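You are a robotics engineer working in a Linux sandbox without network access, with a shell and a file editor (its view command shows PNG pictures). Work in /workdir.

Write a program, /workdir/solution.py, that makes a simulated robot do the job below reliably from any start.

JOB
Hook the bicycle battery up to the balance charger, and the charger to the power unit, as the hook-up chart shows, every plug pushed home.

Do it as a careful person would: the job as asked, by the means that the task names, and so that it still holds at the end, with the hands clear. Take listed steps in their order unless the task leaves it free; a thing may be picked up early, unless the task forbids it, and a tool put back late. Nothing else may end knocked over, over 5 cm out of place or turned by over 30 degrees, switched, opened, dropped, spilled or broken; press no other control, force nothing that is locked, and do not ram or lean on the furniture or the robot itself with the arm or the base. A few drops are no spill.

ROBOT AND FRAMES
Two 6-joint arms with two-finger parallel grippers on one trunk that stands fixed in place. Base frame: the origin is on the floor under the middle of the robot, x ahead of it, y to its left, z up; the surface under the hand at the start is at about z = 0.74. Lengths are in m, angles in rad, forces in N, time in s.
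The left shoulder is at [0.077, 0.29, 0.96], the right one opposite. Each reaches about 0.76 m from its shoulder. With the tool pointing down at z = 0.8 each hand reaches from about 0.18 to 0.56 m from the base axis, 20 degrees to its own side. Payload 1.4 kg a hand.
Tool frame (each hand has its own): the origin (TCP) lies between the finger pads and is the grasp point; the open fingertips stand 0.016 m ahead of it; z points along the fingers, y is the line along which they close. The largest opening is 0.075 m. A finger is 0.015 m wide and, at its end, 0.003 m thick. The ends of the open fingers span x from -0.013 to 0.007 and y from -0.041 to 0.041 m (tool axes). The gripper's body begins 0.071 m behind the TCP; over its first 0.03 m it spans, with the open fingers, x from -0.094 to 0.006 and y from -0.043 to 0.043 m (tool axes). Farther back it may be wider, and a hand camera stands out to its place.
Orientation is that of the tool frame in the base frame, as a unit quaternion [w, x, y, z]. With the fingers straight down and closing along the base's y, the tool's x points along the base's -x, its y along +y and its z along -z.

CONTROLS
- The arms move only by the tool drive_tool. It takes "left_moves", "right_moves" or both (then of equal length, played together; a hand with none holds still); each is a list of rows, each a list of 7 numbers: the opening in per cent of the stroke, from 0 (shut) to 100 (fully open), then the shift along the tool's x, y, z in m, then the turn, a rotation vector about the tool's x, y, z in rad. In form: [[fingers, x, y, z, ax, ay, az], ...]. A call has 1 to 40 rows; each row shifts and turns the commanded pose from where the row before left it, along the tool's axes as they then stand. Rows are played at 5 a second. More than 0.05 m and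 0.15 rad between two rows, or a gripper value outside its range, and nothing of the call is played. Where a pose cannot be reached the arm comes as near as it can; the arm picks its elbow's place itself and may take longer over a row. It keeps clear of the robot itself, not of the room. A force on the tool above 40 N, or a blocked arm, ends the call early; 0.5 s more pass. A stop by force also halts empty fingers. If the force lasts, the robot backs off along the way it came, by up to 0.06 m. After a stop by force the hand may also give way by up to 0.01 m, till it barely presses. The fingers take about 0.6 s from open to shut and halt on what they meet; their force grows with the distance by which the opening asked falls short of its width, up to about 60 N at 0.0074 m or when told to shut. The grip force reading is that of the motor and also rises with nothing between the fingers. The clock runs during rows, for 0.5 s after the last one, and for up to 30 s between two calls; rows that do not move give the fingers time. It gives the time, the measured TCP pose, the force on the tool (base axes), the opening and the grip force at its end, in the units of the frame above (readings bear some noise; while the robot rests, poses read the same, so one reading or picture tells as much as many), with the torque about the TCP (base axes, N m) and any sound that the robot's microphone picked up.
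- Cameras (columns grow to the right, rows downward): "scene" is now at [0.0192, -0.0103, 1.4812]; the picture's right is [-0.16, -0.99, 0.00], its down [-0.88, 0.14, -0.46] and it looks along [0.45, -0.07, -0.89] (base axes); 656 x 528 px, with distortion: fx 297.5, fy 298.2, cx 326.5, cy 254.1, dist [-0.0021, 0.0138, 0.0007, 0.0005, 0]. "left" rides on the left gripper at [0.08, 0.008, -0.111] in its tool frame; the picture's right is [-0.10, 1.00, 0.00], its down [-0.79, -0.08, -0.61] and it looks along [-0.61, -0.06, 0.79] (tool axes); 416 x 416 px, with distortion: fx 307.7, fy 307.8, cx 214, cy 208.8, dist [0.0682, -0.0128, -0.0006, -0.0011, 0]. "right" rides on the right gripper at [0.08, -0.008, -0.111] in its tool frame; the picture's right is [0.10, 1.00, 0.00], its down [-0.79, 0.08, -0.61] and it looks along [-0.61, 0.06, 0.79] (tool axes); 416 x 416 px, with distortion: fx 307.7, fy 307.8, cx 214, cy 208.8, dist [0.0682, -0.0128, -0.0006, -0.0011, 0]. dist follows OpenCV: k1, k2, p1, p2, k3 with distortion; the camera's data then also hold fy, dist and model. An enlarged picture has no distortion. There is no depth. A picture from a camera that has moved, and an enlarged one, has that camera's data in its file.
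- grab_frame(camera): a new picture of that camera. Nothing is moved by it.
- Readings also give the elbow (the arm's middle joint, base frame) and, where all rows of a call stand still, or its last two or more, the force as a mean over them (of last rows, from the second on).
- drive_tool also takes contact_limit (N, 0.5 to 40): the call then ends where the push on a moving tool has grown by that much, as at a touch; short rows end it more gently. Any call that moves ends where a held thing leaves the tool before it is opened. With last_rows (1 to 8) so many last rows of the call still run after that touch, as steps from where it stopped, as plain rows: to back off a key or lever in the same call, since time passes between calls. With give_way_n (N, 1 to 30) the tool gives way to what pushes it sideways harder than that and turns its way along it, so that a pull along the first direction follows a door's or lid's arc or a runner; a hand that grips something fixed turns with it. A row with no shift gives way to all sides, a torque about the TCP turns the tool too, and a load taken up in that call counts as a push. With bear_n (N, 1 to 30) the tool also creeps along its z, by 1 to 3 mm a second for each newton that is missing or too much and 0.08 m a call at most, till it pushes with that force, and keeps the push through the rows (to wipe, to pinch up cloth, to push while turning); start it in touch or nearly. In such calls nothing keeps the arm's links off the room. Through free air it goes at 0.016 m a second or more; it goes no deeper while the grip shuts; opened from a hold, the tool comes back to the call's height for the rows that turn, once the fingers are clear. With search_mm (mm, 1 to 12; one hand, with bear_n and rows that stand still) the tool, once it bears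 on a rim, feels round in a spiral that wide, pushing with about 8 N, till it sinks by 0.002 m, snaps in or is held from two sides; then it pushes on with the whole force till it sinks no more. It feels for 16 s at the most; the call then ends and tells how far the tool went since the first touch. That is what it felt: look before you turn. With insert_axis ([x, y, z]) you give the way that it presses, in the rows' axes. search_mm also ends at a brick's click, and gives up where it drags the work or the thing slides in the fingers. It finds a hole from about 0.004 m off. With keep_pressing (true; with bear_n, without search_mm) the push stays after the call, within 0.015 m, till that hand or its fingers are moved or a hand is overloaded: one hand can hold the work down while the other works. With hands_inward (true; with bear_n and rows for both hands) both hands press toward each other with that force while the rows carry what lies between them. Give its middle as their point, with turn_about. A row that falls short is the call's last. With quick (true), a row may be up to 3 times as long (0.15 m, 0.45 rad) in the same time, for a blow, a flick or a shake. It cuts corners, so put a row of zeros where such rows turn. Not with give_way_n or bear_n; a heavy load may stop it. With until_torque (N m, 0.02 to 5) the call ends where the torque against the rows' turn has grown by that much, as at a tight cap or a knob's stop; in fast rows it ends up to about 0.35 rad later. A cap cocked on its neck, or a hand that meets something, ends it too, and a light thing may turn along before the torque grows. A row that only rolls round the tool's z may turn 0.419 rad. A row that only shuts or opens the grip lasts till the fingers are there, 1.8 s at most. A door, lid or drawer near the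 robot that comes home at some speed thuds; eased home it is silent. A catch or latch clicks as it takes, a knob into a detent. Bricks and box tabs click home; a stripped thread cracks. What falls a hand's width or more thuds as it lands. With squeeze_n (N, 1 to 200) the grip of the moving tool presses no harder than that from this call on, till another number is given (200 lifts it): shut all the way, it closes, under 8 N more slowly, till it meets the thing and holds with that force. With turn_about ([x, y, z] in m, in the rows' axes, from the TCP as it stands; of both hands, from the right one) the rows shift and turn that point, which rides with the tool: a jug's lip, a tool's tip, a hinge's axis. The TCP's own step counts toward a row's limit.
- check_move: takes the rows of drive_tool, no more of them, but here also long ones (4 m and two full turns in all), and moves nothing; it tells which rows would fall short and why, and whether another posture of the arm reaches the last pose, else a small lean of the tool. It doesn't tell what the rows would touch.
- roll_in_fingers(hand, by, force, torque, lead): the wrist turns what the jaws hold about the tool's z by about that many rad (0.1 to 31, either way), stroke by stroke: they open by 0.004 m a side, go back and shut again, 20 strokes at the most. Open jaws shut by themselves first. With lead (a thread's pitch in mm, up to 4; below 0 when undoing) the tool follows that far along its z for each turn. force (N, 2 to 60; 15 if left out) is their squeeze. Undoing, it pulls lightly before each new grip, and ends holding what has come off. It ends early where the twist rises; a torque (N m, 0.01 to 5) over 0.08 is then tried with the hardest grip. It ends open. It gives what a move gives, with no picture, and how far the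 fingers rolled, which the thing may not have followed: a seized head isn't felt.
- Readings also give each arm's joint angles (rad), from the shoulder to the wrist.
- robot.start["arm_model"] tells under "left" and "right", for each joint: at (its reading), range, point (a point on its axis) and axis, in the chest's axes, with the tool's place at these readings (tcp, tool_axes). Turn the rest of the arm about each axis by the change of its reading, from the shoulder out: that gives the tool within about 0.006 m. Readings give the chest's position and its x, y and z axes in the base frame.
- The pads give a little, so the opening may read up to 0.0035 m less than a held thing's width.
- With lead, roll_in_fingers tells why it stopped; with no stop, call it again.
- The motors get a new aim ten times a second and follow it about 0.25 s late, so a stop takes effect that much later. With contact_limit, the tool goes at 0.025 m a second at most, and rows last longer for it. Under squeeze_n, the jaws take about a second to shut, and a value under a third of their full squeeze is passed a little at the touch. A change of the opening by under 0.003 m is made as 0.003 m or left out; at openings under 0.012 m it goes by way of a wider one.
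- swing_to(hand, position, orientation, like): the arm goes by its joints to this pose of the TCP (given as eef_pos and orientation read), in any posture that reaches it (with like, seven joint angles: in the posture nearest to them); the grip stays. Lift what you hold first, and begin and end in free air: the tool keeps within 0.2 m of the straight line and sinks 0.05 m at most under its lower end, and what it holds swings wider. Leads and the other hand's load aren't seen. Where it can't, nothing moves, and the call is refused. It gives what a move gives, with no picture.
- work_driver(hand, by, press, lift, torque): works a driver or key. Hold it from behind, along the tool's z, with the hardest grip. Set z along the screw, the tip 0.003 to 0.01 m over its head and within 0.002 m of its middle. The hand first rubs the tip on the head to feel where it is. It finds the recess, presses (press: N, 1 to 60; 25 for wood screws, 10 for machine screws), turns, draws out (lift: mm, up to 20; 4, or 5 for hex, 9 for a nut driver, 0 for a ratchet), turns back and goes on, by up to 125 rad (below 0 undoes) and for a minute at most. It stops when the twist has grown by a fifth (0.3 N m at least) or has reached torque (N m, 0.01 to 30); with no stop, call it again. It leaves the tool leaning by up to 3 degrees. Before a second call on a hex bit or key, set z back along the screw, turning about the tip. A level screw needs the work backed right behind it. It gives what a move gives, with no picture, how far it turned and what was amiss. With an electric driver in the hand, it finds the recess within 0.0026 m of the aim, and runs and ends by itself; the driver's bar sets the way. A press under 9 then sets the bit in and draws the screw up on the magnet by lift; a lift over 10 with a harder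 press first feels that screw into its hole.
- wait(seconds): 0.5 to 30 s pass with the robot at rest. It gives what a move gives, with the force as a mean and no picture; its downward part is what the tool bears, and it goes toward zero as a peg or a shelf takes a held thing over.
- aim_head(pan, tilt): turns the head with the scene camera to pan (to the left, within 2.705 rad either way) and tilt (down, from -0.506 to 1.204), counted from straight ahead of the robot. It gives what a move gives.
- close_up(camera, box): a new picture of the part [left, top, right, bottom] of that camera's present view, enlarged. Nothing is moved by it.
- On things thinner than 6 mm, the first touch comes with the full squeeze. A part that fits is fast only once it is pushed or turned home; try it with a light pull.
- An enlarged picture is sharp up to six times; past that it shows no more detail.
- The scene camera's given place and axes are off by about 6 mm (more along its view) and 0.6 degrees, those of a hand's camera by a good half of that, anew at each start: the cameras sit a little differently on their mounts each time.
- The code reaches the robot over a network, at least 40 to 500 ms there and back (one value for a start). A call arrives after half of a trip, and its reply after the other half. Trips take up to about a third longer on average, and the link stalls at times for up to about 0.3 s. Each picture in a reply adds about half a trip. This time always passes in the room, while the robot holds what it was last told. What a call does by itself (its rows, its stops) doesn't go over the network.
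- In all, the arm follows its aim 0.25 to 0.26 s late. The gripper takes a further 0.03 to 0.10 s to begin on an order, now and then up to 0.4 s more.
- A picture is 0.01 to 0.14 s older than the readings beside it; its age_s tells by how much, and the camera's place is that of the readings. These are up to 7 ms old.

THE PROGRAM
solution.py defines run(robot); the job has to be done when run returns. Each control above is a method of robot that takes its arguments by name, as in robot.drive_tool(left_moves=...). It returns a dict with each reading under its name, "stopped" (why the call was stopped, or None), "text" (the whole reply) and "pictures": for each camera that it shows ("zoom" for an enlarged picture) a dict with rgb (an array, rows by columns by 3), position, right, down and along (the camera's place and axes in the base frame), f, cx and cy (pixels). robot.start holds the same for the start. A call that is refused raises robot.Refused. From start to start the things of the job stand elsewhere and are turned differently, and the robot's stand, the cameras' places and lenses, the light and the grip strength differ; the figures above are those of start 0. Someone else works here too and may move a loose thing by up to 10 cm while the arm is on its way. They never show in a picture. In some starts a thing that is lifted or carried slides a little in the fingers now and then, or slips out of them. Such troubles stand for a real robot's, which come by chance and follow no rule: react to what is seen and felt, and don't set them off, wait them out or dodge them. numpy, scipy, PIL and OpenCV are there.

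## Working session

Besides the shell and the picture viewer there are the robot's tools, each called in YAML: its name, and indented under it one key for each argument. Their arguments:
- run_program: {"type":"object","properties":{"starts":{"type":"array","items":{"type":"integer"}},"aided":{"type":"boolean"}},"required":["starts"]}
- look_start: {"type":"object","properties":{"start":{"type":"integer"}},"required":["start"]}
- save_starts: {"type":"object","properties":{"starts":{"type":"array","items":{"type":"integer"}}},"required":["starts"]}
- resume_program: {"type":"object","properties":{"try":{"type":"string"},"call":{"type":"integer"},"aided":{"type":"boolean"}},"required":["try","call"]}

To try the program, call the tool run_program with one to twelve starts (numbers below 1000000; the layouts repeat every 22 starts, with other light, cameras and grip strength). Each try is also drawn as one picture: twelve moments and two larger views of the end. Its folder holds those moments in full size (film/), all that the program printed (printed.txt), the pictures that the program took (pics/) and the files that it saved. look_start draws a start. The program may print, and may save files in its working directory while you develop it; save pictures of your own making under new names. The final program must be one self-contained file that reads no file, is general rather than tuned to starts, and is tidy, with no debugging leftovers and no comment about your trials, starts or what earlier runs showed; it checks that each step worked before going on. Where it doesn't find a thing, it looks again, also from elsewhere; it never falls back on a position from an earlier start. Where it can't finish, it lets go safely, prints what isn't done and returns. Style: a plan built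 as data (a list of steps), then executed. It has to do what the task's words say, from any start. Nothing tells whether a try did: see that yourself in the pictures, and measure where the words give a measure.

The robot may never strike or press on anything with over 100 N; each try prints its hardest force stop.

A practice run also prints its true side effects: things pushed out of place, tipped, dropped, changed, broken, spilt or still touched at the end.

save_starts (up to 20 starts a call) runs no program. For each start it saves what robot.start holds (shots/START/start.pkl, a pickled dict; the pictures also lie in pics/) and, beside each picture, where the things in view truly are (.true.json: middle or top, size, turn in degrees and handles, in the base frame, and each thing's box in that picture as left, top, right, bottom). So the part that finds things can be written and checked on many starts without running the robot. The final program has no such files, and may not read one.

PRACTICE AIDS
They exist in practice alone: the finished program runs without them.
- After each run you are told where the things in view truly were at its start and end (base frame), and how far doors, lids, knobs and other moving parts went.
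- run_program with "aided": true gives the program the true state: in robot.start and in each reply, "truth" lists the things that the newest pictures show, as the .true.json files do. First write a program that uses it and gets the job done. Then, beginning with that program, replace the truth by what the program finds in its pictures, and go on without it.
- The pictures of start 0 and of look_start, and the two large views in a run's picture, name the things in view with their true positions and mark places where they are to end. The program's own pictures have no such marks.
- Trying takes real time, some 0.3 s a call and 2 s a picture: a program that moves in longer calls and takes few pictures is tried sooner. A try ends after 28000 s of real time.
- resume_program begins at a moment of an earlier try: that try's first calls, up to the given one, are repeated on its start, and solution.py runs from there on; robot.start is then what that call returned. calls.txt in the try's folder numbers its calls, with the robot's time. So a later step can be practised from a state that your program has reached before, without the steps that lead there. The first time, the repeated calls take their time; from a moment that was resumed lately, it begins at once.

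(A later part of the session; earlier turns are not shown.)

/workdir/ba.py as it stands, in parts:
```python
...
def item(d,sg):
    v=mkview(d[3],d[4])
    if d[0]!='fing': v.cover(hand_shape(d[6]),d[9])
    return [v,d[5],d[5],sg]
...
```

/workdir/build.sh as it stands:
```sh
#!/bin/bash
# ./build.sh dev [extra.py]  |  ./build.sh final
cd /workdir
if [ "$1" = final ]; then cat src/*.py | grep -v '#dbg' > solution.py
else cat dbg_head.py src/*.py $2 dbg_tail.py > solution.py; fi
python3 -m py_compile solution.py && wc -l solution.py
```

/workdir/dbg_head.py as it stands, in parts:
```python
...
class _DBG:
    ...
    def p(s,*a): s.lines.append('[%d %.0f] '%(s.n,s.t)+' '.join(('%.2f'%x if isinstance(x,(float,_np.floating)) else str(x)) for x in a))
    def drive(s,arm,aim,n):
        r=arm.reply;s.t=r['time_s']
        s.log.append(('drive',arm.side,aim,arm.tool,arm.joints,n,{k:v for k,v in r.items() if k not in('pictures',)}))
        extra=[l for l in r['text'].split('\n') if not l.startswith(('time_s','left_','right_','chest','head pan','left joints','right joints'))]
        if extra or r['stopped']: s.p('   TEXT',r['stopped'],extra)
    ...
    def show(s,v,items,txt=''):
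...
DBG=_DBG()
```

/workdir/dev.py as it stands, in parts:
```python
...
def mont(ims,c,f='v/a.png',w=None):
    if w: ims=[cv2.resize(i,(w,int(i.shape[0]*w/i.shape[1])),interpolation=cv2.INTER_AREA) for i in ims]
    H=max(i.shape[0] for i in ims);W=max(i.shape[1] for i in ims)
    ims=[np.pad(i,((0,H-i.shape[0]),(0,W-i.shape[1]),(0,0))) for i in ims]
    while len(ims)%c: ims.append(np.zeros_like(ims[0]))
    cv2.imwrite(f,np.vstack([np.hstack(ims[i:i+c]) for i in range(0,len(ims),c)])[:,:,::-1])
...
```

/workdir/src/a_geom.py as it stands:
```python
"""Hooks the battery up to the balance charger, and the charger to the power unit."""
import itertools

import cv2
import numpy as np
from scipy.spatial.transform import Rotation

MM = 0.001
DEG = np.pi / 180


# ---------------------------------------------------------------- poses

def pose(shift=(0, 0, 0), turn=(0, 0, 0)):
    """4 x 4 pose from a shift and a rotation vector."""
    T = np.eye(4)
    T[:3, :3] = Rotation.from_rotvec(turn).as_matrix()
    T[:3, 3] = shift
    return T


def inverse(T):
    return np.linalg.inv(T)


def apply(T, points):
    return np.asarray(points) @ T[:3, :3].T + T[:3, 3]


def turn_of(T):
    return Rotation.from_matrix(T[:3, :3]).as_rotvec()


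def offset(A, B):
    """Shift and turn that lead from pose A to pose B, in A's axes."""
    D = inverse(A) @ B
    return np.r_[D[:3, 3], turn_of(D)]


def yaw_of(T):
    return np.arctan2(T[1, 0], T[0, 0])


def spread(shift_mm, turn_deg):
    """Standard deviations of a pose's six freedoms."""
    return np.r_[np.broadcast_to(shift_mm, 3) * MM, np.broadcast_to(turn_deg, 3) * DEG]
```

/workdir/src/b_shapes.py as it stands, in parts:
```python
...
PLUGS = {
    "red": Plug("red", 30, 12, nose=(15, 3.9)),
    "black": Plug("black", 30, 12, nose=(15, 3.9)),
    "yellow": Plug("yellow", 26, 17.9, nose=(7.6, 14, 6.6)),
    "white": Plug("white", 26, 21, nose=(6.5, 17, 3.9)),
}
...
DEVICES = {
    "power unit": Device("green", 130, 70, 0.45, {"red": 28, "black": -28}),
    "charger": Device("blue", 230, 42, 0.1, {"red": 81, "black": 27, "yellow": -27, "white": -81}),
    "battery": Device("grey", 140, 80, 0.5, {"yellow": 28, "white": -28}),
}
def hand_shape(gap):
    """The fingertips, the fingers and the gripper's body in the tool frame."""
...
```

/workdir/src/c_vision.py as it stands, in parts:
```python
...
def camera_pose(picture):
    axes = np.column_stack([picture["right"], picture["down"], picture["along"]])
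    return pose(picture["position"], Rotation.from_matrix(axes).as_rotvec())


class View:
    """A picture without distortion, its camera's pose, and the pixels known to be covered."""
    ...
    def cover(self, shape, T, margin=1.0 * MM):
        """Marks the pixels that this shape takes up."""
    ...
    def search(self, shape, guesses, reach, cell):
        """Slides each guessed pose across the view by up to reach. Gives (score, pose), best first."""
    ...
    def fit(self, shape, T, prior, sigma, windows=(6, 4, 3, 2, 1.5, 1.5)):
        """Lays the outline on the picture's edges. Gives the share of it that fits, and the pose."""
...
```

```bash
cd /workdir
cat > src/d_arm.py <<'E'


# ---------------------------------------------------------------- arms

STIFFNESS = np.array([80, 80, np.inf, 80, 10, 10, 10])      # of the joints, N m / rad
STICKING = np.array([3, 15, 0, 6, 6, 8, 5]) * 1e-3          # lead that a joint needs to keep moving, rad
CREEP = np.array([3, 1.2, 1, 3, 5, 1.5, 1.5]) * 1e-3        # way over which that lead builds up, rad
STROKE = 75 * MM


class Trouble(Exception):
    """A step did not work."""


def hand_pose(position, yaw, tilt):
    """Tool pose with the fingers down, tilted forward, and closing across the heading."""
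    return pose(position, (0, 0, yaw)) @ pose(turn=(0, np.pi - tilt, 0))


class Arm:
    """Moves one arm, making up for the offsets, friction and softness of its joints."""

    def __init__(self, robot, side):
        self.robot, self.side = robot, side
        self.model = {key: np.array(value, float) for key, value in robot.start["arm_model"][side].items()}
        self.chest = np.array(robot.start["chest position"])
        self.offsets, self.sag = np.zeros(7), np.zeros(7)
        self.read(robot.start)
        self.aim, self.opening = self.joints, self.gap

    def kinematics(self, joints):
        """The tool's pose and its Jacobian."""
        T, axes, points = pose(self.chest), [], []
        for axis, point, angle in zip(self.model["axis"], self.model["point"], joints - self.model["at"]):
            axes.append(T[:3, :3] @ axis)
            points.append(apply(T, point))
            T = T @ pose(point, axis * angle) @ pose(-point)
        T = T @ pose(self.model["tcp"], turn_of(self.model["tool_axes"].T))
        return T, np.vstack([np.cross(axes, T[:3, 3] - points).T, np.transpose(axes)])

    def joints_for(self, target):
        """Joint angles that come nearest to this pose, and how far they miss it."""
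        joints, weights = self.joints, np.array([1, 1, 1, 0.3, 0.3, 0.3])
        for _ in range(40):
            T, J = self.kinematics(joints)
            miss = weights * np.r_[(target - T)[:3, 3], turn_of(target @ inverse(T))]
            if np.linalg.norm(miss) < 1e-5:
                break
            J = J * weights[:, None]
            step = J.T @ np.linalg.solve(J @ J.T + 1e-4 * np.eye(6), miss)
            joints = np.clip(joints + step / max(1, abs(step).max() / 0.3), *self.model["range"].T + self.offsets)
        return joints, np.linalg.norm(miss)

    def read(self, reply):
        self.reply, self.gap = reply, reply[self.side + "_finger_gap"]
        joints = np.array(reply[self.side + "_joint angles"])
        T, J = self.kinematics(joints)
        self.joints = joints + np.linalg.pinv(J[:3]) @ (reply[self.side + "_eef_pos"] - T[:3, 3]) + self.offsets
        self.tool = self.kinematics(self.joints)[0]

    def correct(self, tool):
        """Takes note of where the tool is seen to be."""
        change = self.joints_for(tool)[0] - self.joints
        self.offsets, self.aim = self.offsets + change, self.aim + change
        self.read(self.reply)

    def drive(self, aims):
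        """Plays one row for each set of joint angles."""
        for first in range(0, len(aims), 40):
            part = [self.aim, *aims[first:first + 40]]
            path = [self.kinematics(aim - self.offsets)[0] for aim in part]
            fingers = float(np.clip(100 * self.opening / STROKE, 0, 100))
            rows = [[fingers] + offset(a, b).tolist() for a, b in zip(path, path[1:])]
            self.read(self.robot.drive_tool(**{self.side + "_moves": rows}))
            self.aim = part[-1]
            DBG.drive(self, self.aim, len(rows))  #dbg
            if self.reply["stopped"] or "out of reach" in self.reply["text"]:
                self.aim = self.joints
                raise Trouble(f"the {self.side} arm was held up ({self.reply['stopped'] or 'out of reach'})")

    def ramp(self, aim, step=0.03):
        """Leads the joints' aim evenly to a new one."""
        count = int(abs(aim - self.aim).max() / step) + 1
        self.drive([*np.linspace(self.aim, aim, count + 1)[1:], aim])

    def lead_for(self, change):
        """How far the aim has to run ahead of each joint for it to make this change."""
        return self.sag + STICKING * np.tanh(change / CREEP)

    def move(self, *targets, speed=0.15):
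        """Goes through free air along straight lines."""
        goals = [self.joints]
        for start, end in zip((self.tool,) + targets, targets):
            way = offset(start, end)
            count = int(max(np.linalg.norm(way[:3]), 0.3 * np.linalg.norm(way[3:])) / (0.2 * speed)) + 1
            for part in np.linspace(0, way, count + 1)[1:]:
                goal, miss = self.joints_for(start @ pose(part[:3], part[3:]))
                goals.append(goal)
            if miss > 10 * MM:
                raise Trouble(f"the {self.side} arm does not reach that far")
        aims = [goal + self.lead_for(goal - before) for before, goal in zip(goals, goals[1:])]
        self.drive([(self.aim + aims[0]) / 2, *aims, aims[-1]])

    def settle(self, target, tolerance=0.7 * MM, tries=4):
        """Creeps to a pose close by."""
        goal = self.joints_for(target)[0]
        for _ in range(tries):
            if np.linalg.norm(offset(self.tool, target) * (1, 1, 1, 0.03, 0.03, 0.03)) < tolerance:
                break
            self.ramp(goal + self.lead_for(goal - self.joints))
            self.sag = np.clip(self.sag + 0.3 * (goal - self.joints), -0.03, 0.03)
            DBG.p("   settle", (self.tool - target)[:3, 3] * 1e3)  #dbg

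    def press(self, target, force, point):
        """Goes for a pose and bears on what is in the way with this force, acting through this point."""
        goal = self.joints_for(target)[0]
        torques = self.kinematics(goal)[1].T @ np.r_[force, np.cross(point - target[:3, 3], force)]
        self.ramp(goal + self.lead_for(goal - self.joints) + torques / STIFFNESS)

    def grip(self, opening):
        self.opening = opening
        self.drive([self.aim] * 2)
E
python3 - <<'E'
s=open('/workdir/src/a_geom.py').read()
s=s.replace("T[:3, :3] = Rotation.from_rotvec(turn).as_matrix()","T[:3, :3] = cv2.Rodrigues(np.array(turn, float))[0]")
open('/workdir/src/a_geom.py','w').write(s)
E
cat > src/e_hand.py <<'E'


# ---------------------------------------------------------------- hands

FINGERTIP = np.array([6, 0, 16.5]) * MM     # the corner that comes nearest to the bench


class Hand(Arm):
    """An arm with its camera and the plug that it holds."""

    def __init__(self, robot, side):
        super().__init__(robot, side)
        self.lens = robot.start["pictures"][side]
        self.mount = inverse(self.tool) @ camera_pose(self.lens)
        self.plug, self.held = None, None

    def view(self, point, radius, fingers=True):
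        """A close-up of what lies around a point."""
        camera = self.tool @ self.mount
        view = close_up(self.robot, self.side, self.lens, apply(inverse(camera), point), radius)
        view.camera = camera
        if fingers:
            view.cover(hand_shape(self.gap), self.tool, 0.5 * MM)
        return view

    def find_fingers(self):
        """Measures where the camera sits from where it sees the fingertips."""
        view, shape = self.view(apply(self.tool, FINGERTIP), self.gap / 2 + 18 * MM, False), hand_shape(self.gap)
        guesses = [pose(view.camera[:3, 2] * depth * MM) @ self.tool for depth in range(-10, 11, 2)]
        fits = [view.fit(shape, T, self.tool, spread(5, 0.3)) for _, T in view.search(shape, guesses, 12 * MM, 2)[:3]]
        share, T = max(fits, key=first)
        DBG.p("fingers", share, offset(self.tool, T)[:3] * 1e3); DBG.show(view, [(shape, T)], "fingers %.2f" % share)  #dbg
        if share > 0.7:
            self.mount = inverse(T) @ view.camera
        return share > 0.7

    def find_device(self, device, expected, socket, rough, hidden=()):
        """The pose of a device as this hand sees it."""
        view = self.view((expected @ socket)[:3, 3], (130 if rough else 75) * MM)
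        for shape, T in hidden:
            view.cover(shape, T)
        if self.held is not None:
            view.cover(self.plug.shape, self.tool @ self.held)
        share, T = view.fit(device.shape, expected, expected, spread(10, 2))
        if share < 0.9:
            guesses = [view.camera @ pose((0, 0, depth * MM), (0, 0, roll * DEG)) @ inverse(view.camera)
                       @ expected @ pose(turn=(0, pitch * DEG, 0))
                       for depth in (-12, 0, 12) for roll in (-6, -3, 0, 3, 6) for pitch in (-4, 0, 4)]
            share, T = max([(share, T)] + [view.fit(device.shape, T, expected, spread(15, 4), (10, 8, 6, 4, 3, 2, 1.5, 1.5))
                                           for _, T in view.search(device.shape, guesses, 40 * MM, 4)[:3]], key=first)
        DBG.p("device", share, offset(expected, T) / spread(1, 1)); DBG.show(view, [(device.shape, T)], "device %.2f" % share)  #dbg
        if share < 0.55:
            raise Trouble("the device is not where it was seen")
        return T

    def find_plug(self, plug, expected, reach):
        """The pose of a plug that lies on the bench."""
        view = self.view(apply(expected, (-plug.length / 2, 0, 0)), 25 * MM + reach)
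        guesses = [pose(view.camera[:3, 2] * depth * reach) @ expected @ pose(turn=(0, 0, yaw * DEG))
                   for depth in (-0.5, 0, 0.5) for yaw in (-10, -5, 0, 5, 10)]
        share, T = max([view.fit(plug.shape, T, expected, spread((10, 10, 4), (1, 1, 5)))
                        for _, T in view.search(plug.shape, guesses, reach, 4)[:2]], key=first)
        DBG.p("plug", share, offset(expected, T) / spread(1, 1)); DBG.show(view, [(plug.shape, T)], "plug %.2f" % share)  #dbg
        if share < 0.55:
            raise Trouble("the plug is not where it was seen")
        return T

    def find_held(self):
        """Measures how the plug sits between the fingers."""
        expected = self.tool @ self.held
        view = self.view(apply(expected, (-self.plug.length / 2, 0, 0)), 28 * MM)
        guesses = [expected @ pose(turn=(0, pitch * DEG, 0)) for pitch in (-12, -6, 0, 6, 12)]
        share, T = max([view.fit(self.plug.shape, T, expected, spread((2, 1, 3), (0.5, 5, 0.5)))
                        for _, T in view.search(self.plug.shape, guesses, 6 * MM, 3)[:2] + [(0, expected)]], key=first)
        DBG.p("held", share, offset(expected, T) / spread(1, 1), self.gap * 1e3); DBG.show(view, [(self.plug.shape, T)], "held %.2f" % share)  #dbg
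        self.held = inverse(self.tool) @ T
E
cat >> src/c_vision.py <<'E'


def first(item):
    return item[0]


def close_up(robot, camera, lens, point, radius):
    """An enlarged view of what lies around a point that is given in the camera's frame."""
    size = np.array(lens["rgb"].shape[1::-1])
    half = size * min(lens["f"] * radius / point[2] / size[0], 0.5)
    middle = np.clip((lens["cx"], lens["cy"]) + lens["f"] * point[:2] / point[2], half, size - half)
    box = np.r_[middle - half, middle + half].round().astype(int).tolist()
    picture = robot.close_up(camera=camera, box=box)["pictures"]["zoom"]
    return View(picture["rgb"], picture["f"], (picture["cx"], picture["cy"]), camera_pose(picture))
E
cat > e3.py <<'E'
def true_dev(t): return pose((*t['centre'][:2],.74),(0,0,np.radians(t['yaw']+90)))@pose((-.05,0,0))
def true_plug(t):
    k=PLUGS[t['name'].split()[0]]
    return pose(t['centre'],(0,0,np.radians(t['yaw']+90)))@pose(((k.length-k.nose)/2,0,0))
def up(z): return pose((0,0,z))
def run(robot):
    hands={h:Hand(robot,h) for h in('left','right')}
    PARK={'left':hand_pose((.22,.43,1.03),0,20*DEG),'right':hand_pose((.26,-.32,1.03),0,20*DEG)}
    for h in hands: hands[h].move(PARK[h])
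    robot.aim_head(pan=.05,tilt=1.0)
    sc=robot.grab_frame(camera='scene')['pictures']['scene']
    def spy(P,tag):
        v=close_up(robot,'scene',sc,apply(inverse(camera_pose(sc)),P),.13);DBG.show(v,[],tag)
        DBG.p('   truth',[(t['name'],t['centre'],t.get('yaw')) for t in DBG.truth if t['name']==col+' plug' or 'charger' in t['name']])
    tr=robot.start['truth']
    D0=true_dev([t for t in tr if 'charger' in t['name']][0]);dev=DEVICES['charger']
    for h,col,pick in (('right','yellow',max),('left','black',min)):
        a=hands[h];plug=PLUGS[col];S=dev.sockets[col];a.opening=.05
        tilt=(30 if plug.round else 35)*DEG
        H=D0@S@hand_pose((-.13,0,.07),0,10*DEG)
        a.move(up(.08)@H,H);a.find_fingers()
        a.move(D0@S@hand_pose((-.08,0,.06),0,tilt))
        a.correct(D0@inverse(a.find_device(dev,D0,S,True))@a.tool);DBG.p('offsets',a.offsets/DEG)
        P=true_plug(pick([t for t in tr if t['name']==col+' plug'],key=lambda t:t['centre'][1]))
        G=hand_pose((6*MM-plug.length,0,-5*MM),0,tilt)@pose(-FINGERTIP)
        a.opening=plug.width+14*MM
        a.move(up(.07)@P@G,up(.03)@P@G)
        P=a.find_plug(plug,P,.02)
        a.settle(up(.014)@P@G,1.5*MM)
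        P=a.find_plug(plug,P,.008)
        a.move(up(.002)@P@G,speed=.03);a.settle(P@G,1*MM)
        P=a.find_plug(plug,P,.005)
        DBG.p('grasp err',offset(P@G,a.tool)/spread(1,1))
        a.grip(0);a.plug=plug;a.held=inverse(a.tool)@P
        DBG.p('gap',a.gap*1e3,a.reply[h+'_finger_force'])
        a.held=inverse(G);a.find_held()
        a.move(up(.03)@a.tool,speed=.06);a.find_held()
        D=D0
        def at(x,z=0): return D@S@pose((x-plug.nose,0,z))@inverse(a.held)
        def tip(): return offset(D@S,a.tool@a.held@pose((plug.nose,0,0)))/spread(1,1)
        a.move(at(-.03,.02),at(-.02,.003))
        D=a.find_device(dev,D,S,True);DBG.p('tip',tip())
        for x in (-.008,-.004,-.003):
            a.settle(at(x));a.find_held();D=a.find_device(dev,D,S,False);DBG.p('tip',tip())
        spy((D0@S)[:3,3],'before')
        for x,F in ((0,0),(.003,0),(.004,2),(.005,4),(.006,8),(plug.nose,12),(plug.nose,16),(plug.nose,20),(plug.nose,25),(plug.nose,10),(plug.nose,0)):
            try: a.press(at(x),D[:3,0]*F,(D@S)[:3,3])
            except Trouble as e: DBG.p(e)
            a.find_held()
            D2=a.find_device(dev,D,S,False)
            DBG.p('PUSH',F,'read',tip(),'seen',offset(D2@S,a.tool@a.held@pose((plug.nose,0,0)))/spread(1,1),a.reply[h+'_ft_force'])
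            if F in(4,25): spy((D0@S)[:3,3],'F%d'%F)
        a.grip(plug.width+.012)
        a.move(pose((-.01,0,.04))@a.tool,speed=.06)
        DBG.show(a.view((D@S)[:3,3],.05),[],'after')
        a.held=None
        a.move(up(.08)@a.tool,PARK[h]);spy((D0@S)[:3,3],'end')
E
cat > sh.py <<'E'
"""python3 sh.py rundir [regex] [from] [to] [cols] [width]"""
import sys,re
from dev import *
a=sys.argv+[None]*6
L=pickle.load(open('runs/'+a[1]+'/log.pkl','rb'))
ims=[cv2.imdecode(e[3],1)[:,:,::-1] for e in L if e[0]=='img' and re.search(a[2] or '',e[2]) and int(a[3] or 0)<=e[1]<=int(a[4] or 1e6)]
print(len(ims));mont(ims[:30],int(a[5] or 5),w=int(a[6] or 380))
E
./build.sh dev e3.py
```

```text
594 solution.py
```

run_program:
  starts: [1]
  aided: true

```text
start 1: the program ran to its end; ended at 160 s after 163 calls; force stops 0; side effects: none; picture: runs/013_start1/film.png
truly, at the start (base frame, m): red lead middle [0.305, 0.249, 0.743]; red plug middle [0.419, 0.285, 0.746], turned -96.0 degrees; red plug middle [0.409, 0.191, 0.746], turned -96.0 degrees; black lead middle [0.297, 0.068, 0.743]; black plug middle [0.407, 0.117, 0.746], turned -89.0 degrees; black plug middle [0.408, 0.023, 0.746], turned -89.0 degrees; yellow lead middle [0.274, -0.084, 0.743]; yellow plug middle [0.382, -0.038, 0.746], turned -91.0 degrees; yellow plug middle [0.381, -0.132, 0.746], turned -91.0 degrees; white lead middle [0.347, -0.252, 0.743]; white plug middle [0.451, -0.199, 0.746], turned -87.0 degrees; white plug middle [0.456, -0.293, 0.746], turned -87.0 degrees; green power unit middle [0.555, 0.225, 0.775], turned -90.0 degrees; blue balance charger middle [0.544, -0.018, 0.761], turned -89.0 degrees; grey bicycle battery middle [0.554, -0.233, 0.78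], turned -88.0 degrees; teal cell middle [0.315, 0.423, 0.755], turned -90.0 degrees
truly, at the end (base frame, m): red lead middle [0.305, 0.249, 0.743]; red plug middle [0.419, 0.285, 0.746], turned -96.0 degrees; red plug middle [0.409, 0.191, 0.746], turned -96.0 degrees; black lead middle [0.342, 0.037, 0.743]; black plug middle [0.408, 0.119, 0.746], turned -77.0 degrees; black plug middle [0.483, 0.016, 0.746], turned -84.0 degrees; yellow lead middle [0.338, -0.062, 0.743]; yellow plug middle [0.488, -0.053, 0.746], turned -97.0 degrees; yellow plug middle [0.381, -0.132, 0.746], turned -93.0 degrees; white lead middle [0.347, -0.252, 0.743]; white plug middle [0.451, -0.199, 0.746], turned -87.0 degrees; white plug middle [0.456, -0.293, 0.746], turned -87.0 degrees; teal cell middle [0.315, 0.423, 0.755], turned -90.0 degrees; teal cell middle [0.315, 0.459, 0.755], turned -90.0 degrees; teal cell middle [0.315, 0.495, 0.755], turned -90.0 degrees; cell rest middle [0.315, 0.495, 0.745], turned -90.0 degrees
```

```bash
cd /workdir && cat runs/013_start*/notes.txt
```

```text
[6 11] fingers 0.99 [-5.77 -1.17  3.94]
[8 13] device 1.00 [ 2.33 15.41 21.35  2.39 -4.34 -0.87]
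[8 13] offsets [-2.31  3.02  0.   -2.9   3.84 -2.11 -2.67]
[10 16] plug 1.00 [-2.41  3.8  -0.86  0.41  0.58  0.42]
[11 17]    settle [-1.19 -1.18 -0.92]
[12 18]    settle [ 0.1  -1.9  -0.34]
[13 19]    settle [-0.85 -0.29 -0.25]
[14 19] plug 0.97 [-0.09  0.36 -0.19 -0.12 -0.2  -0.12]
[16 21]    settle [ 0.41 -0.02 -0.98]
[17 23]    settle [ 0.43  0.19 -0.16]
[18 23] plug 0.95 [-0.31 -0.07  0.19 -0.04 -0.22  0.11]
[18 23] grasp err [-0.5   0.3   0.65  0.05  0.22  0.22]
[19 24] gap 16.80 53.10
[20 24] held 0.94 [-1.62  0.03  0.61 -0.2   0.01  0.23] 16.80
[22 26] held 0.94 [-0.24 -0.02  0.07  0.08  0.09  0.  ] 16.80
[24 28] device 1.00 [ 0.24 -2.92 -1.99  0.04  0.33 -0.35]
[24 28] tip [-23.35   0.05   1.99  -0.44   0.35   0.17]
[25 29]    settle [-3.29 -1.61 -1.8 ]
[26 30]    settle [-1.46 -0.31 -1.06]
[27 31]    settle [0.64 0.56 1.16]
[28 32]    settle [0.25 1.46 0.54]
[29 32] held 0.91 [-0.07  0.04  0.    0.09  0.02  0.03] 16.80
[30 32] device 0.98 [-0.61  0.03 -0.22  0.06 -0.11  0.41]
[30 32] tip [-7.32  1.63  0.83  0.22  0.08 -0.28]
[31 33]    settle [-0.82 -1.35 -1.75]
[32 34]    settle [-0.55 -0.45 -0.55]
[33 35]    settle [-0.55 -0.35 -0.56]
[34 36]    settle [-0.35 -0.74 -0.46]
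[35 36] held 0.94 [ 0.06  0.01 -0.03  0.05  0.01  0.04] 16.80
[36 36] device 0.99 [ 0.71 -0.16  0.9   0.02 -0.13 -0.15]
[36 36] tip [-4.92 -0.54 -1.43 -0.21  0.26  0.34]
[37 38]    settle [-1.55 -0.62 -1.63]
[38 39]    settle [0.12 0.06 0.51]
[39 39] held 0.94 [-0.04  0.02  0.01  0.    0.01  0.05] 16.80
[40 39] device 0.99 [-0.11 -0.66  0.02 -0.07  0.04  0.07]
[40 39] tip [-2.84  0.83  0.51  0.02 -0.1   0.19]
[41 39]    truth [('yellow plug', [0.476, -0.046, 0.761], -89.0), ('yellow plug', [0.381, -0.132, 0.746], -90.0), ('blue balance charger', [0.544, -0.018, 0.761], -89.0)]
[43 40] held 0.93 [-0.04  0.02  0.01  0.02  0.01  0.04] 16.80
[44 40] device 0.98 [-0.37 -0.11 -0.9  -0.    0.09 -0.07]
[44 40] PUSH 0 read [-2.71  0.68 -0.6  -0.1   0.2   0.26] seen [-2.34  0.78  0.29 -0.1   0.11  0.33] [-2.4, -1.7, 1.5]
[46 42] held 0.93 [ 0.07  0.01 -0.03  0.01 -0.    0.02] 16.80
[47 42] device 0.99 [-0.11 -0.25 -0.98  0.05  0.03 -0.06]
[47 42] PUSH 0 read [-1.73  0.8  -0.72 -0.22  0.42  0.34] seen [-1.6   1.08  0.28 -0.28  0.39  0.4 ] [-5.8, -2.0, 0.2]
[49 43] held 0.94 [ 0.05  0.03 -0.09  0.01  0.17  0.07] 16.80
[50 43] device 0.99 [ 0.78 -1.55 -0.79 -0.15 -0.09 -0.15]
[50 43] PUSH 2 read [ 0.02 -0.17 -0.59 -0.32  0.69  0.41] seen [-0.65  1.32  0.14 -0.17  0.78  0.56] [-7.6, -3.1, 1.4]
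[52 45] held 0.94 [-0.02  0.01  0.01  0.03 -0.    0.03] 16.80
[53 45] device 0.99 [ 1.97 -2.25 -0.27 -0.15 -0.26 -0.34]
[53 45] PUSH 4 read [ 1.18 -0.93 -0.06 -0.41  0.64  0.26] seen [-0.56  1.26  0.14 -0.26  0.89  0.6 ] [-7.5, -1.9, 2.5]
[54 45]    truth [('yellow plug', [0.479, -0.045, 0.761], -89.0), ('yellow plug', [0.381, -0.132, 0.746], -90.0), ('blue balance charger', [0.544, -0.018, 0.761], -89.0)]
[56 47] held 0.94 [-0.09  0.    0.02  0.04  0.05  0.01] 16.80
[57 47] device 1.00 [ 8.48 -5.9   0.44 -0.29 -0.41  1.58]
[57 47] PUSH 8 read [ 9.51 -5.13  0.8  -0.11 -0.2  -0.71] seen [ 0.46  0.65  0.22  0.17  0.21 -2.29] [-10.5, -2.9, 1.0]
[59 49] held 0.93 [-0.03  0.02 -0.    0.04  0.03  0.03] 16.80
[60 49] device 1.00 [15.99 -3.    1.57 -0.33 -0.65 -1.78]
[60 49] PUSH 12 read [16.2  -2.39  1.99  0.43 -1.43 -0.84] seen [ 1.25  0.52  0.26  0.78 -0.77  0.93] [-10.7, -2.0, -2.3]
[61 51]    TEXT stopped in row 4 (right hand): the arm was blocked; the commanded pose is now the measured one ['stops so far: 1', 'stopped in row 4 (right hand): the arm was blocked; the commanded pose is now the measured one']
[61 51] the right arm was held up (stopped in row 4 (right hand): the arm was blocked; the commanded pose is now the measured one)
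[62 51] held 0.88 [ 0.06 -0.02  0.06  0.06 -0.2  -0.04] 16.80
[63 51] device 1.00 [10.78 -0.67 -1.64 -0.25  0.3  -1.3 ]
[63 51] PUSH 16 read [ 8.42 -3.21 -1.58  0.34  0.47 -0.35] seen [-1.79 -2.68 -0.07  0.59  0.17  0.95] [-0.3, -0.3, 0.7]
[64 56]    TEXT stopped in row 15 (right hand): the arm was blocked; the commanded pose is now the measured one ['stops so far: 2', 'stopped in row 15 (right hand): the arm was blocked; the commanded pose is now the measured one']
[64 56] the right arm was held up (stopped in row 15 (right hand): the arm was blocked; the commanded pose is now the measured one)
[65 56] held 0.75 [-0.1   0.01  0.05  0.07 -0.02  0.02] 16.80
[66 56] device 0.95 [ 2.07 -2.67 -5.6  -0.76  3.63 -0.87]
[66 56] PUSH 20 read [ -2.65 -10.67  -7.93  -1.13   3.05  -0.19] seen [-5.28 -8.3  -3.11 -0.38 -0.59  0.66] [-1.9, -0.5, -0.1]
[67 61]    TEXT stopped in row 20 (right hand): the arm was blocked; the commanded pose is now the measured one ['stops so far: 3', 'stopped in row 20 (right hand): the arm was blocked; the commanded pose is now the measured one']
[67 61] the right arm was held up (stopped in row 20 (right hand): the arm was blocked; the commanded pose is now the measured one)
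[68 61] held 0.82 [ 0.09 -0.03 -0.08  0.    0.08 -0.05] 16.80
[69 61] device 0.99 [ 1.74 -3.76 -6.33 -0.87  2.38 -1.  ]
[69 61] PUSH 25 read [ -0.52 -17.94  -3.63  -2.06   2.55  -0.46] seen [ -2.47 -14.56   1.97  -1.2    0.16   0.52] [-1.0, -0.3, 0.1]
[70 61]    truth [('yellow plug', [0.489, -0.059, 0.763], -90.0), ('yellow plug', [0.381, -0.132, 0.746], -93.0), ('blue balance charger', [0.556, -0.017, 0.761], -90.0)]
[71 64]    TEXT None ['stops so far: 3']
[72 64] held 0.74 [-0.24 -0.    0.07  0.04  0.03  0.01] 16.80
[73 64] device 1.00 [16.31 -2.64  1.28 -0.36 -0.65 -1.88]
[73 64] PUSH 10 read [ 12.68 -16.36   4.41  -3.01  -1.66  -1.27] seen [ -2.03 -13.95   2.91  -2.63  -1.05   0.61] [-15.0, -5.4, 2.6]
[74 67]    TEXT None ['stops so far: 3']
[75 67] held 0.92 [ 0.22 -0.01 -0.1   0.02  0.06 -0.03] 16.80
[76 67] device 1.00 [11.79  1.51 -0.76 -0.01 -0.04 -1.25]
[76 67] PUSH 0 read [ 9.24 -6.15 -2.45 -1.74 -0.54 -0.42] seen [-1.79 -7.71 -1.69 -1.73 -0.52  0.83] [-4.1, -3.0, 1.7]
[77 68]    TEXT None ['stops so far: 3']
[78 70]    TEXT None ['stops so far: 3']
[80 74]    TEXT None ['stops so far: 3']
[81 74]    truth [('yellow plug', [0.488, -0.053, 0.746], -97.0), ('yellow plug', [0.381, -0.132, 0.746], -93.0)]
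[82 80]    TEXT None ['stops so far: 3']
[83 80] fingers 1.00 [-0.04 -0.47  1.09]
[84 81]    TEXT None ['stops so far: 3']
[85 81] device 0.97 [ 14.29 -19.42  26.94  -6.02  -5.41   2.91]
[85 81] offsets [-1.05  3.27  0.   -3.62  6.93 -0.61 -4.24]
[86 84]    TEXT None ['stops so far: 3']
[87 84] plug 0.85 [-6.26 -5.36 -7.64 -0.22  0.05  1.05]
[88 85]    TEXT None ['stops so far: 3']
[88 85]    settle [ 3.4   6.23 -5.15]
[89 86]    TEXT None ['stops so far: 3']
[89 86]    settle [ 1.78  5.85 -3.51]
[90 87]    TEXT None ['stops so far: 3']
[90 87]    settle [ 1.04  4.27 -3.25]
[91 88]    TEXT None ['stops so far: 3']
[91 88]    settle [ 0.82  2.4  -2.08]
[92 88] plug 0.87 [-2.74  0.43  3.58 -0.24  0.33  0.33]
[93 90]    TEXT None ['stops so far: 3']
[94 91]    TEXT None ['stops so far: 3']
[94 91]    settle [2.04 2.21 0.37]
[95 92]    TEXT None ['stops so far: 3']
[95 92]    settle [1.94 2.11 0.38]
[96 93]    TEXT None ['stops so far: 3']
[96 93]    settle [1.94 2.02 0.6 ]
[97 94]    TEXT None ['stops so far: 3']
[97 94]    settle [1.46 1.43 0.27]
[98 94] plug 0.78 [-1.06 -0.44 -1.63 -0.24  0.23  0.04]
[98 94] grasp err [-3.1   1.76 -0.32 -0.39 -0.47  0.2 ]
[99 95]    TEXT None ['stops so far: 3']
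[99 95] gap 10.60 53.30
[100 95] held 0.76 [-0.54 -0.33 -2.43  0.07 -0.83  0.23] 10.60
[101 97]    TEXT None ['stops so far: 3']
[102 97] held 0.74 [-1.69  0.12  0.8   0.18 -0.6  -0.12] 10.60
[103 98]    TEXT None ['stops so far: 3']
[104 98] device 0.97 [-0.12  2.29 -3.15 -0.09  0.51  0.37]
[104 98] tip [-23.36  -2.76   2.42   0.24  -0.41  -0.43]
[105 100]    TEXT None ['stops so far: 3']
[105 100]    settle [-2.84 -1.01 -3.81]
[106 101]    TEXT None ['stops so far: 3']
[106 101]    settle [-2.34 -0.8  -0.75]
[107 102]    TEXT None ['stops so far: 3']
[107 102]    settle [-2.24 -0.8  -0.97]
[108 103]    TEXT None ['stops so far: 3']
[108 103]    settle [-1.95 -0.32 -0.66]
[109 103] held 0.46 [-0.17 -0.05 -0.02 -0.    1.64 -0.05] 10.60
[110 103] device 0.98 [ 0.6   0.28  1.4  -0.04 -0.09  0.19]
[110 103] tip [-10.68  -0.57  -2.65   0.32   1.96  -0.33]
[111 104]    TEXT None ['stops so far: 3']
[111 104]    settle [-0.94 -0.3  -2.41]
[112 105]    TEXT None ['stops so far: 3']
[112 105]    settle [-1.03 -0.5  -2.21]
[113 106]    TEXT None ['stops so far: 3']
[113 106]    settle [-0.75  0.24 -2.1 ]
[114 107]    TEXT None ['stops so far: 3']
[114 107]    settle [-1.33  0.43 -0.91]
[115 107] held 0.48 [-0.99  0.2  -2.75 -0.02  7.38  0.12] 10.60
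[116 107] device 0.98 [-0.36 -0.68  0.13  0.09 -0.02 -0.03]
[116 107] tip [-6.13  1.42 -5.89  0.04  7.56  0.11]
[117 110]    TEXT None ['stops so far: 3']
[117 110]    settle [ 1.05  1.3  -1.78]
[118 111]    TEXT None ['stops so far: 3']
[118 111]    settle [ 0.38  1.1  -2.38]
[119 112]    TEXT None ['stops so far: 3']
[119 112]    settle [ 0.76  0.17 -0.44]
[120 113]    TEXT None ['stops so far: 3']
[120 113]    settle [ 0.57  0.17 -0.53]
[121 113] held 0.37 [-0.29 -0.01 -3.2  -0.01  7.79 -0.09] 10.60
[122 113] device 0.95 [-0.36 -2.4   0.61 -0.17 -0.06 -0.11]
[122 113] tip [-2.53  2.43 -6.28  0.17  7.84 -0.02]
[123 113]    truth [('black plug', [0.407, 0.117, 0.746], -89.0), ('black plug', [0.478, 0.012, 0.764], -90.0), ('blue balance charger', [0.556, -0.017, 0.761], -90.0)]
[124 116]    TEXT None ['stops so far: 3']
[125 116] held 0.38 [-0.29  0.35  3.3  -0.01 -6.33 -0.14] 10.60
[126 116] device 0.95 [-0.37 -1.08  0.05 -0.12  0.   -0.11]
[126 116] PUSH 0 read [-0.57 -0.06  3.59 -0.28 -6.31 -0.27] seen [-0.26  0.97  3.6  -0.15 -6.32 -0.16] [2.2, -1.8, -1.4]
[127 118]    TEXT None ['stops so far: 3']
[128 118] held 0.48 [-0.39 -0.44  3.01  0.   -8.09  0.03] 10.60
[129 118] device 0.97 [ 0.58  2.22 -1.83 -0.14  0.15  0.25]
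[129 118] PUSH 0 read [ 1.9  -1.6   7.42 -0.01 -8.57 -0.15] seen [ 1.34 -3.9   9.3   0.11 -8.71 -0.41] [-2.5, 2.4, 0.1]
[130 120]    TEXT None ['stops so far: 3']
[131 120] held 0.38 [ -0.65   0.07   4.5   -0.01 -10.77  -0.06] 10.60
[132 120] device 0.98 [ 1.27  4.11 -1.63  0.04 -0.05  0.34]
[132 120] PUSH 2 read [  3.32  -1.39  11.34   0.   -11.65  -0.19] seen [  2.21  -5.49  12.95  -0.07 -11.61  -0.53] [-5.4, 1.7, 1.4]
[133 124]    TEXT None ['stops so far: 3']
[134 124] held 0.41 [ 1.   -0.14  2.95 -0.01 -2.36  0.04] 10.60
[135 124] device 0.98 [ 1.43  6.11 -2.26  0.26 -0.24  0.38]
[135 124] PUSH 4 read [ 5.22 -0.73  9.92  0.24 -3.06 -0.27] seen [ 4.06 -6.72 12.07 -0.04 -2.83 -0.65] [-7.3, 1.8, 0.1]
[136 124]    truth [('black plug', [0.407, 0.117, 0.746], -87.0), ('black plug', [0.484, 0.003, 0.768], -91.0), ('blue balance charger', [0.556, -0.017, 0.761], -90.0)]
[137 126]    TEXT None ['stops so far: 3']
[138 126] held 0.39 [-0.01  0.09  0.98 -0.01 -1.5   0.14] 10.60
[139 126] device 0.99 [ 2.99  7.68 -2.05  0.4  -0.55  0.46]
[139 126] PUSH 8 read [ 6.92  0.41 10.28  0.5  -2.47 -0.05] seen [ 4.39 -7.08 12.15  0.09 -1.93 -0.51] [-11.7, 3.3, 0.7]
[140 128]    TEXT None ['stops so far: 3']
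[141 128] held 0.36 [-0.08  0.17  0.27 -0.05 -0.08  0.23] 10.60
[142 128] device 0.99 [ 4.74 10.19 -2.08  0.61 -0.87  0.61]
[142 128] PUSH 12 read [ 8.93  2.69  9.88  1.27  0.22 -0.05] seen [ 4.88 -7.21 11.68  0.65  1.08 -0.68] [-16.7, 2.9, 2.8]
[143 131]    TEXT stopped in row 5 (left hand): the arm was blocked; the commanded pose is now the measured one ['stops so far: 4', 'stopped in row 5 (left hand): the arm was blocked; the commanded pose is now the measured one']
[143 131] the left arm was held up (stopped in row 5 (left hand): the arm was blocked; the commanded pose is now the measured one)
[144 131] held 0.35 [-1.53  0.05 -2.6  -0.05  1.33 -0.05] 10.60
[145 131] device 0.98 [-10.88   9.67  -4.41   1.25   2.     0.08]
[145 131] PUSH 16 read [-8.01  7.04  2.59  1.52  5.86 -0.54] seen [ 1.97 -2.05  6.54  0.29  3.85 -0.65] [1.8, -0.4, 0.2]
[146 137]    TEXT stopped in row 19 (left hand): the arm was blocked; the commanded pose is now the measured one ['stops so far: 5', 'stopped in row 19 (left hand): the arm was blocked; the commanded pose is now the measured one']
[146 137] the left arm was held up (stopped in row 19 (left hand): the arm was blocked; the commanded pose is now the measured one)
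[147 137] held 0.47 [-0.81  0.05 -4.6   0.01 11.8   0.24] 10.60
[148 137] device 0.99 [-2.99  6.14 -2.95  0.64  0.35  0.21]
[148 137] PUSH 20 read [-1.26 11.52 -4.03  2.61 14.35  0.22] seen [ 1.74  5.58 -1.43  2.   14.   -0.06] [-2.5, 0.6, -0.5]
[149 144]    TEXT stopped in row 31 (left hand): the arm was blocked; the commanded pose is now the measured one ['stops so far: 6', 'stopped in row 31 (left hand): the arm was blocked; the commanded pose is now the measured one']
[149 144] the left arm was held up (stopped in row 31 (left hand): the arm was blocked; the commanded pose is now the measured one)
[150 144] held 0.65 [-0.4  -0.14 -0.54  0.01  1.68 -0.23] 10.60
[151 144] device 0.98 [-14.48   9.92  -7.77   1.65   2.95  -0.01]
[151 144] PUSH 25 read [-11.6   20.9   -8.41   4.74   7.14  -0.91] seen [ 1.9  11.52 -1.61  3.12  4.18 -0.88] [-4.0, 2.9, -0.6]
[152 144]    truth [('black plug', [0.408, 0.119, 0.746], -78.0), ('black plug', [0.484, 0.021, 0.762], -91.0), ('blue balance charger', [0.556, -0.017, 0.761], -90.0)]
[153 149]    TEXT stopped in row 13 (left hand): the arm was blocked; the commanded pose is now the measured one ['stops so far: 7', 'stopped in row 13 (left hand): the arm was blocked; the commanded pose is now the measured one']
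[153 149] the left arm was held up (stopped in row 13 (left hand): the arm was blocked; the commanded pose is now the measured one)
[154 149] held 0.63 [ 0.49 -0.03 -0.23 -0.01  0.03 -0.11] 10.60
[155 149] device 0.97 [-7.48  9.14 -5.38  1.4   1.64  0.36]
[155 149] PUSH 10 read [-10.01  20.91 -13.38   5.65   4.54  -0.98] seen [-2.61 12.07 -9.02  4.28  2.87 -1.32] [-0.1, 0.1, -0.2]
[156 151]    TEXT None ['stops so far: 7']
[157 151] held 0.38 [ 0.23  0.03  0.7   0.01 -1.69  0.14] 10.60
[158 151] device 0.98 [ 2.25  3.34  0.31  0.04 -0.38  0.32]
[158 151] PUSH 0 read [ 4.47  7.49 -5.2   2.14 -0.44 -0.13] seen [ 2.5   4.15 -5.54  2.1  -0.07 -0.46] [-3.5, 1.3, -2.2]
[159 153]    TEXT None ['stops so far: 7']
[160 155]    TEXT None ['stops so far: 7']
[162 160]    TEXT None ['stops so far: 7']
[163 160]    truth [('black plug', [0.408, 0.119, 0.746], -77.0), ('black plug', [0.483, 0.016, 0.746], -84.0)]
```

```bash
cd /workdir && sed -i "s/'left joints','right joints'/'left joints','right joints','stops so far','stopped in'/" dbg_head.py && python3 sh.py 013_start1 '' 0 61 6 320
```

```text
28
```

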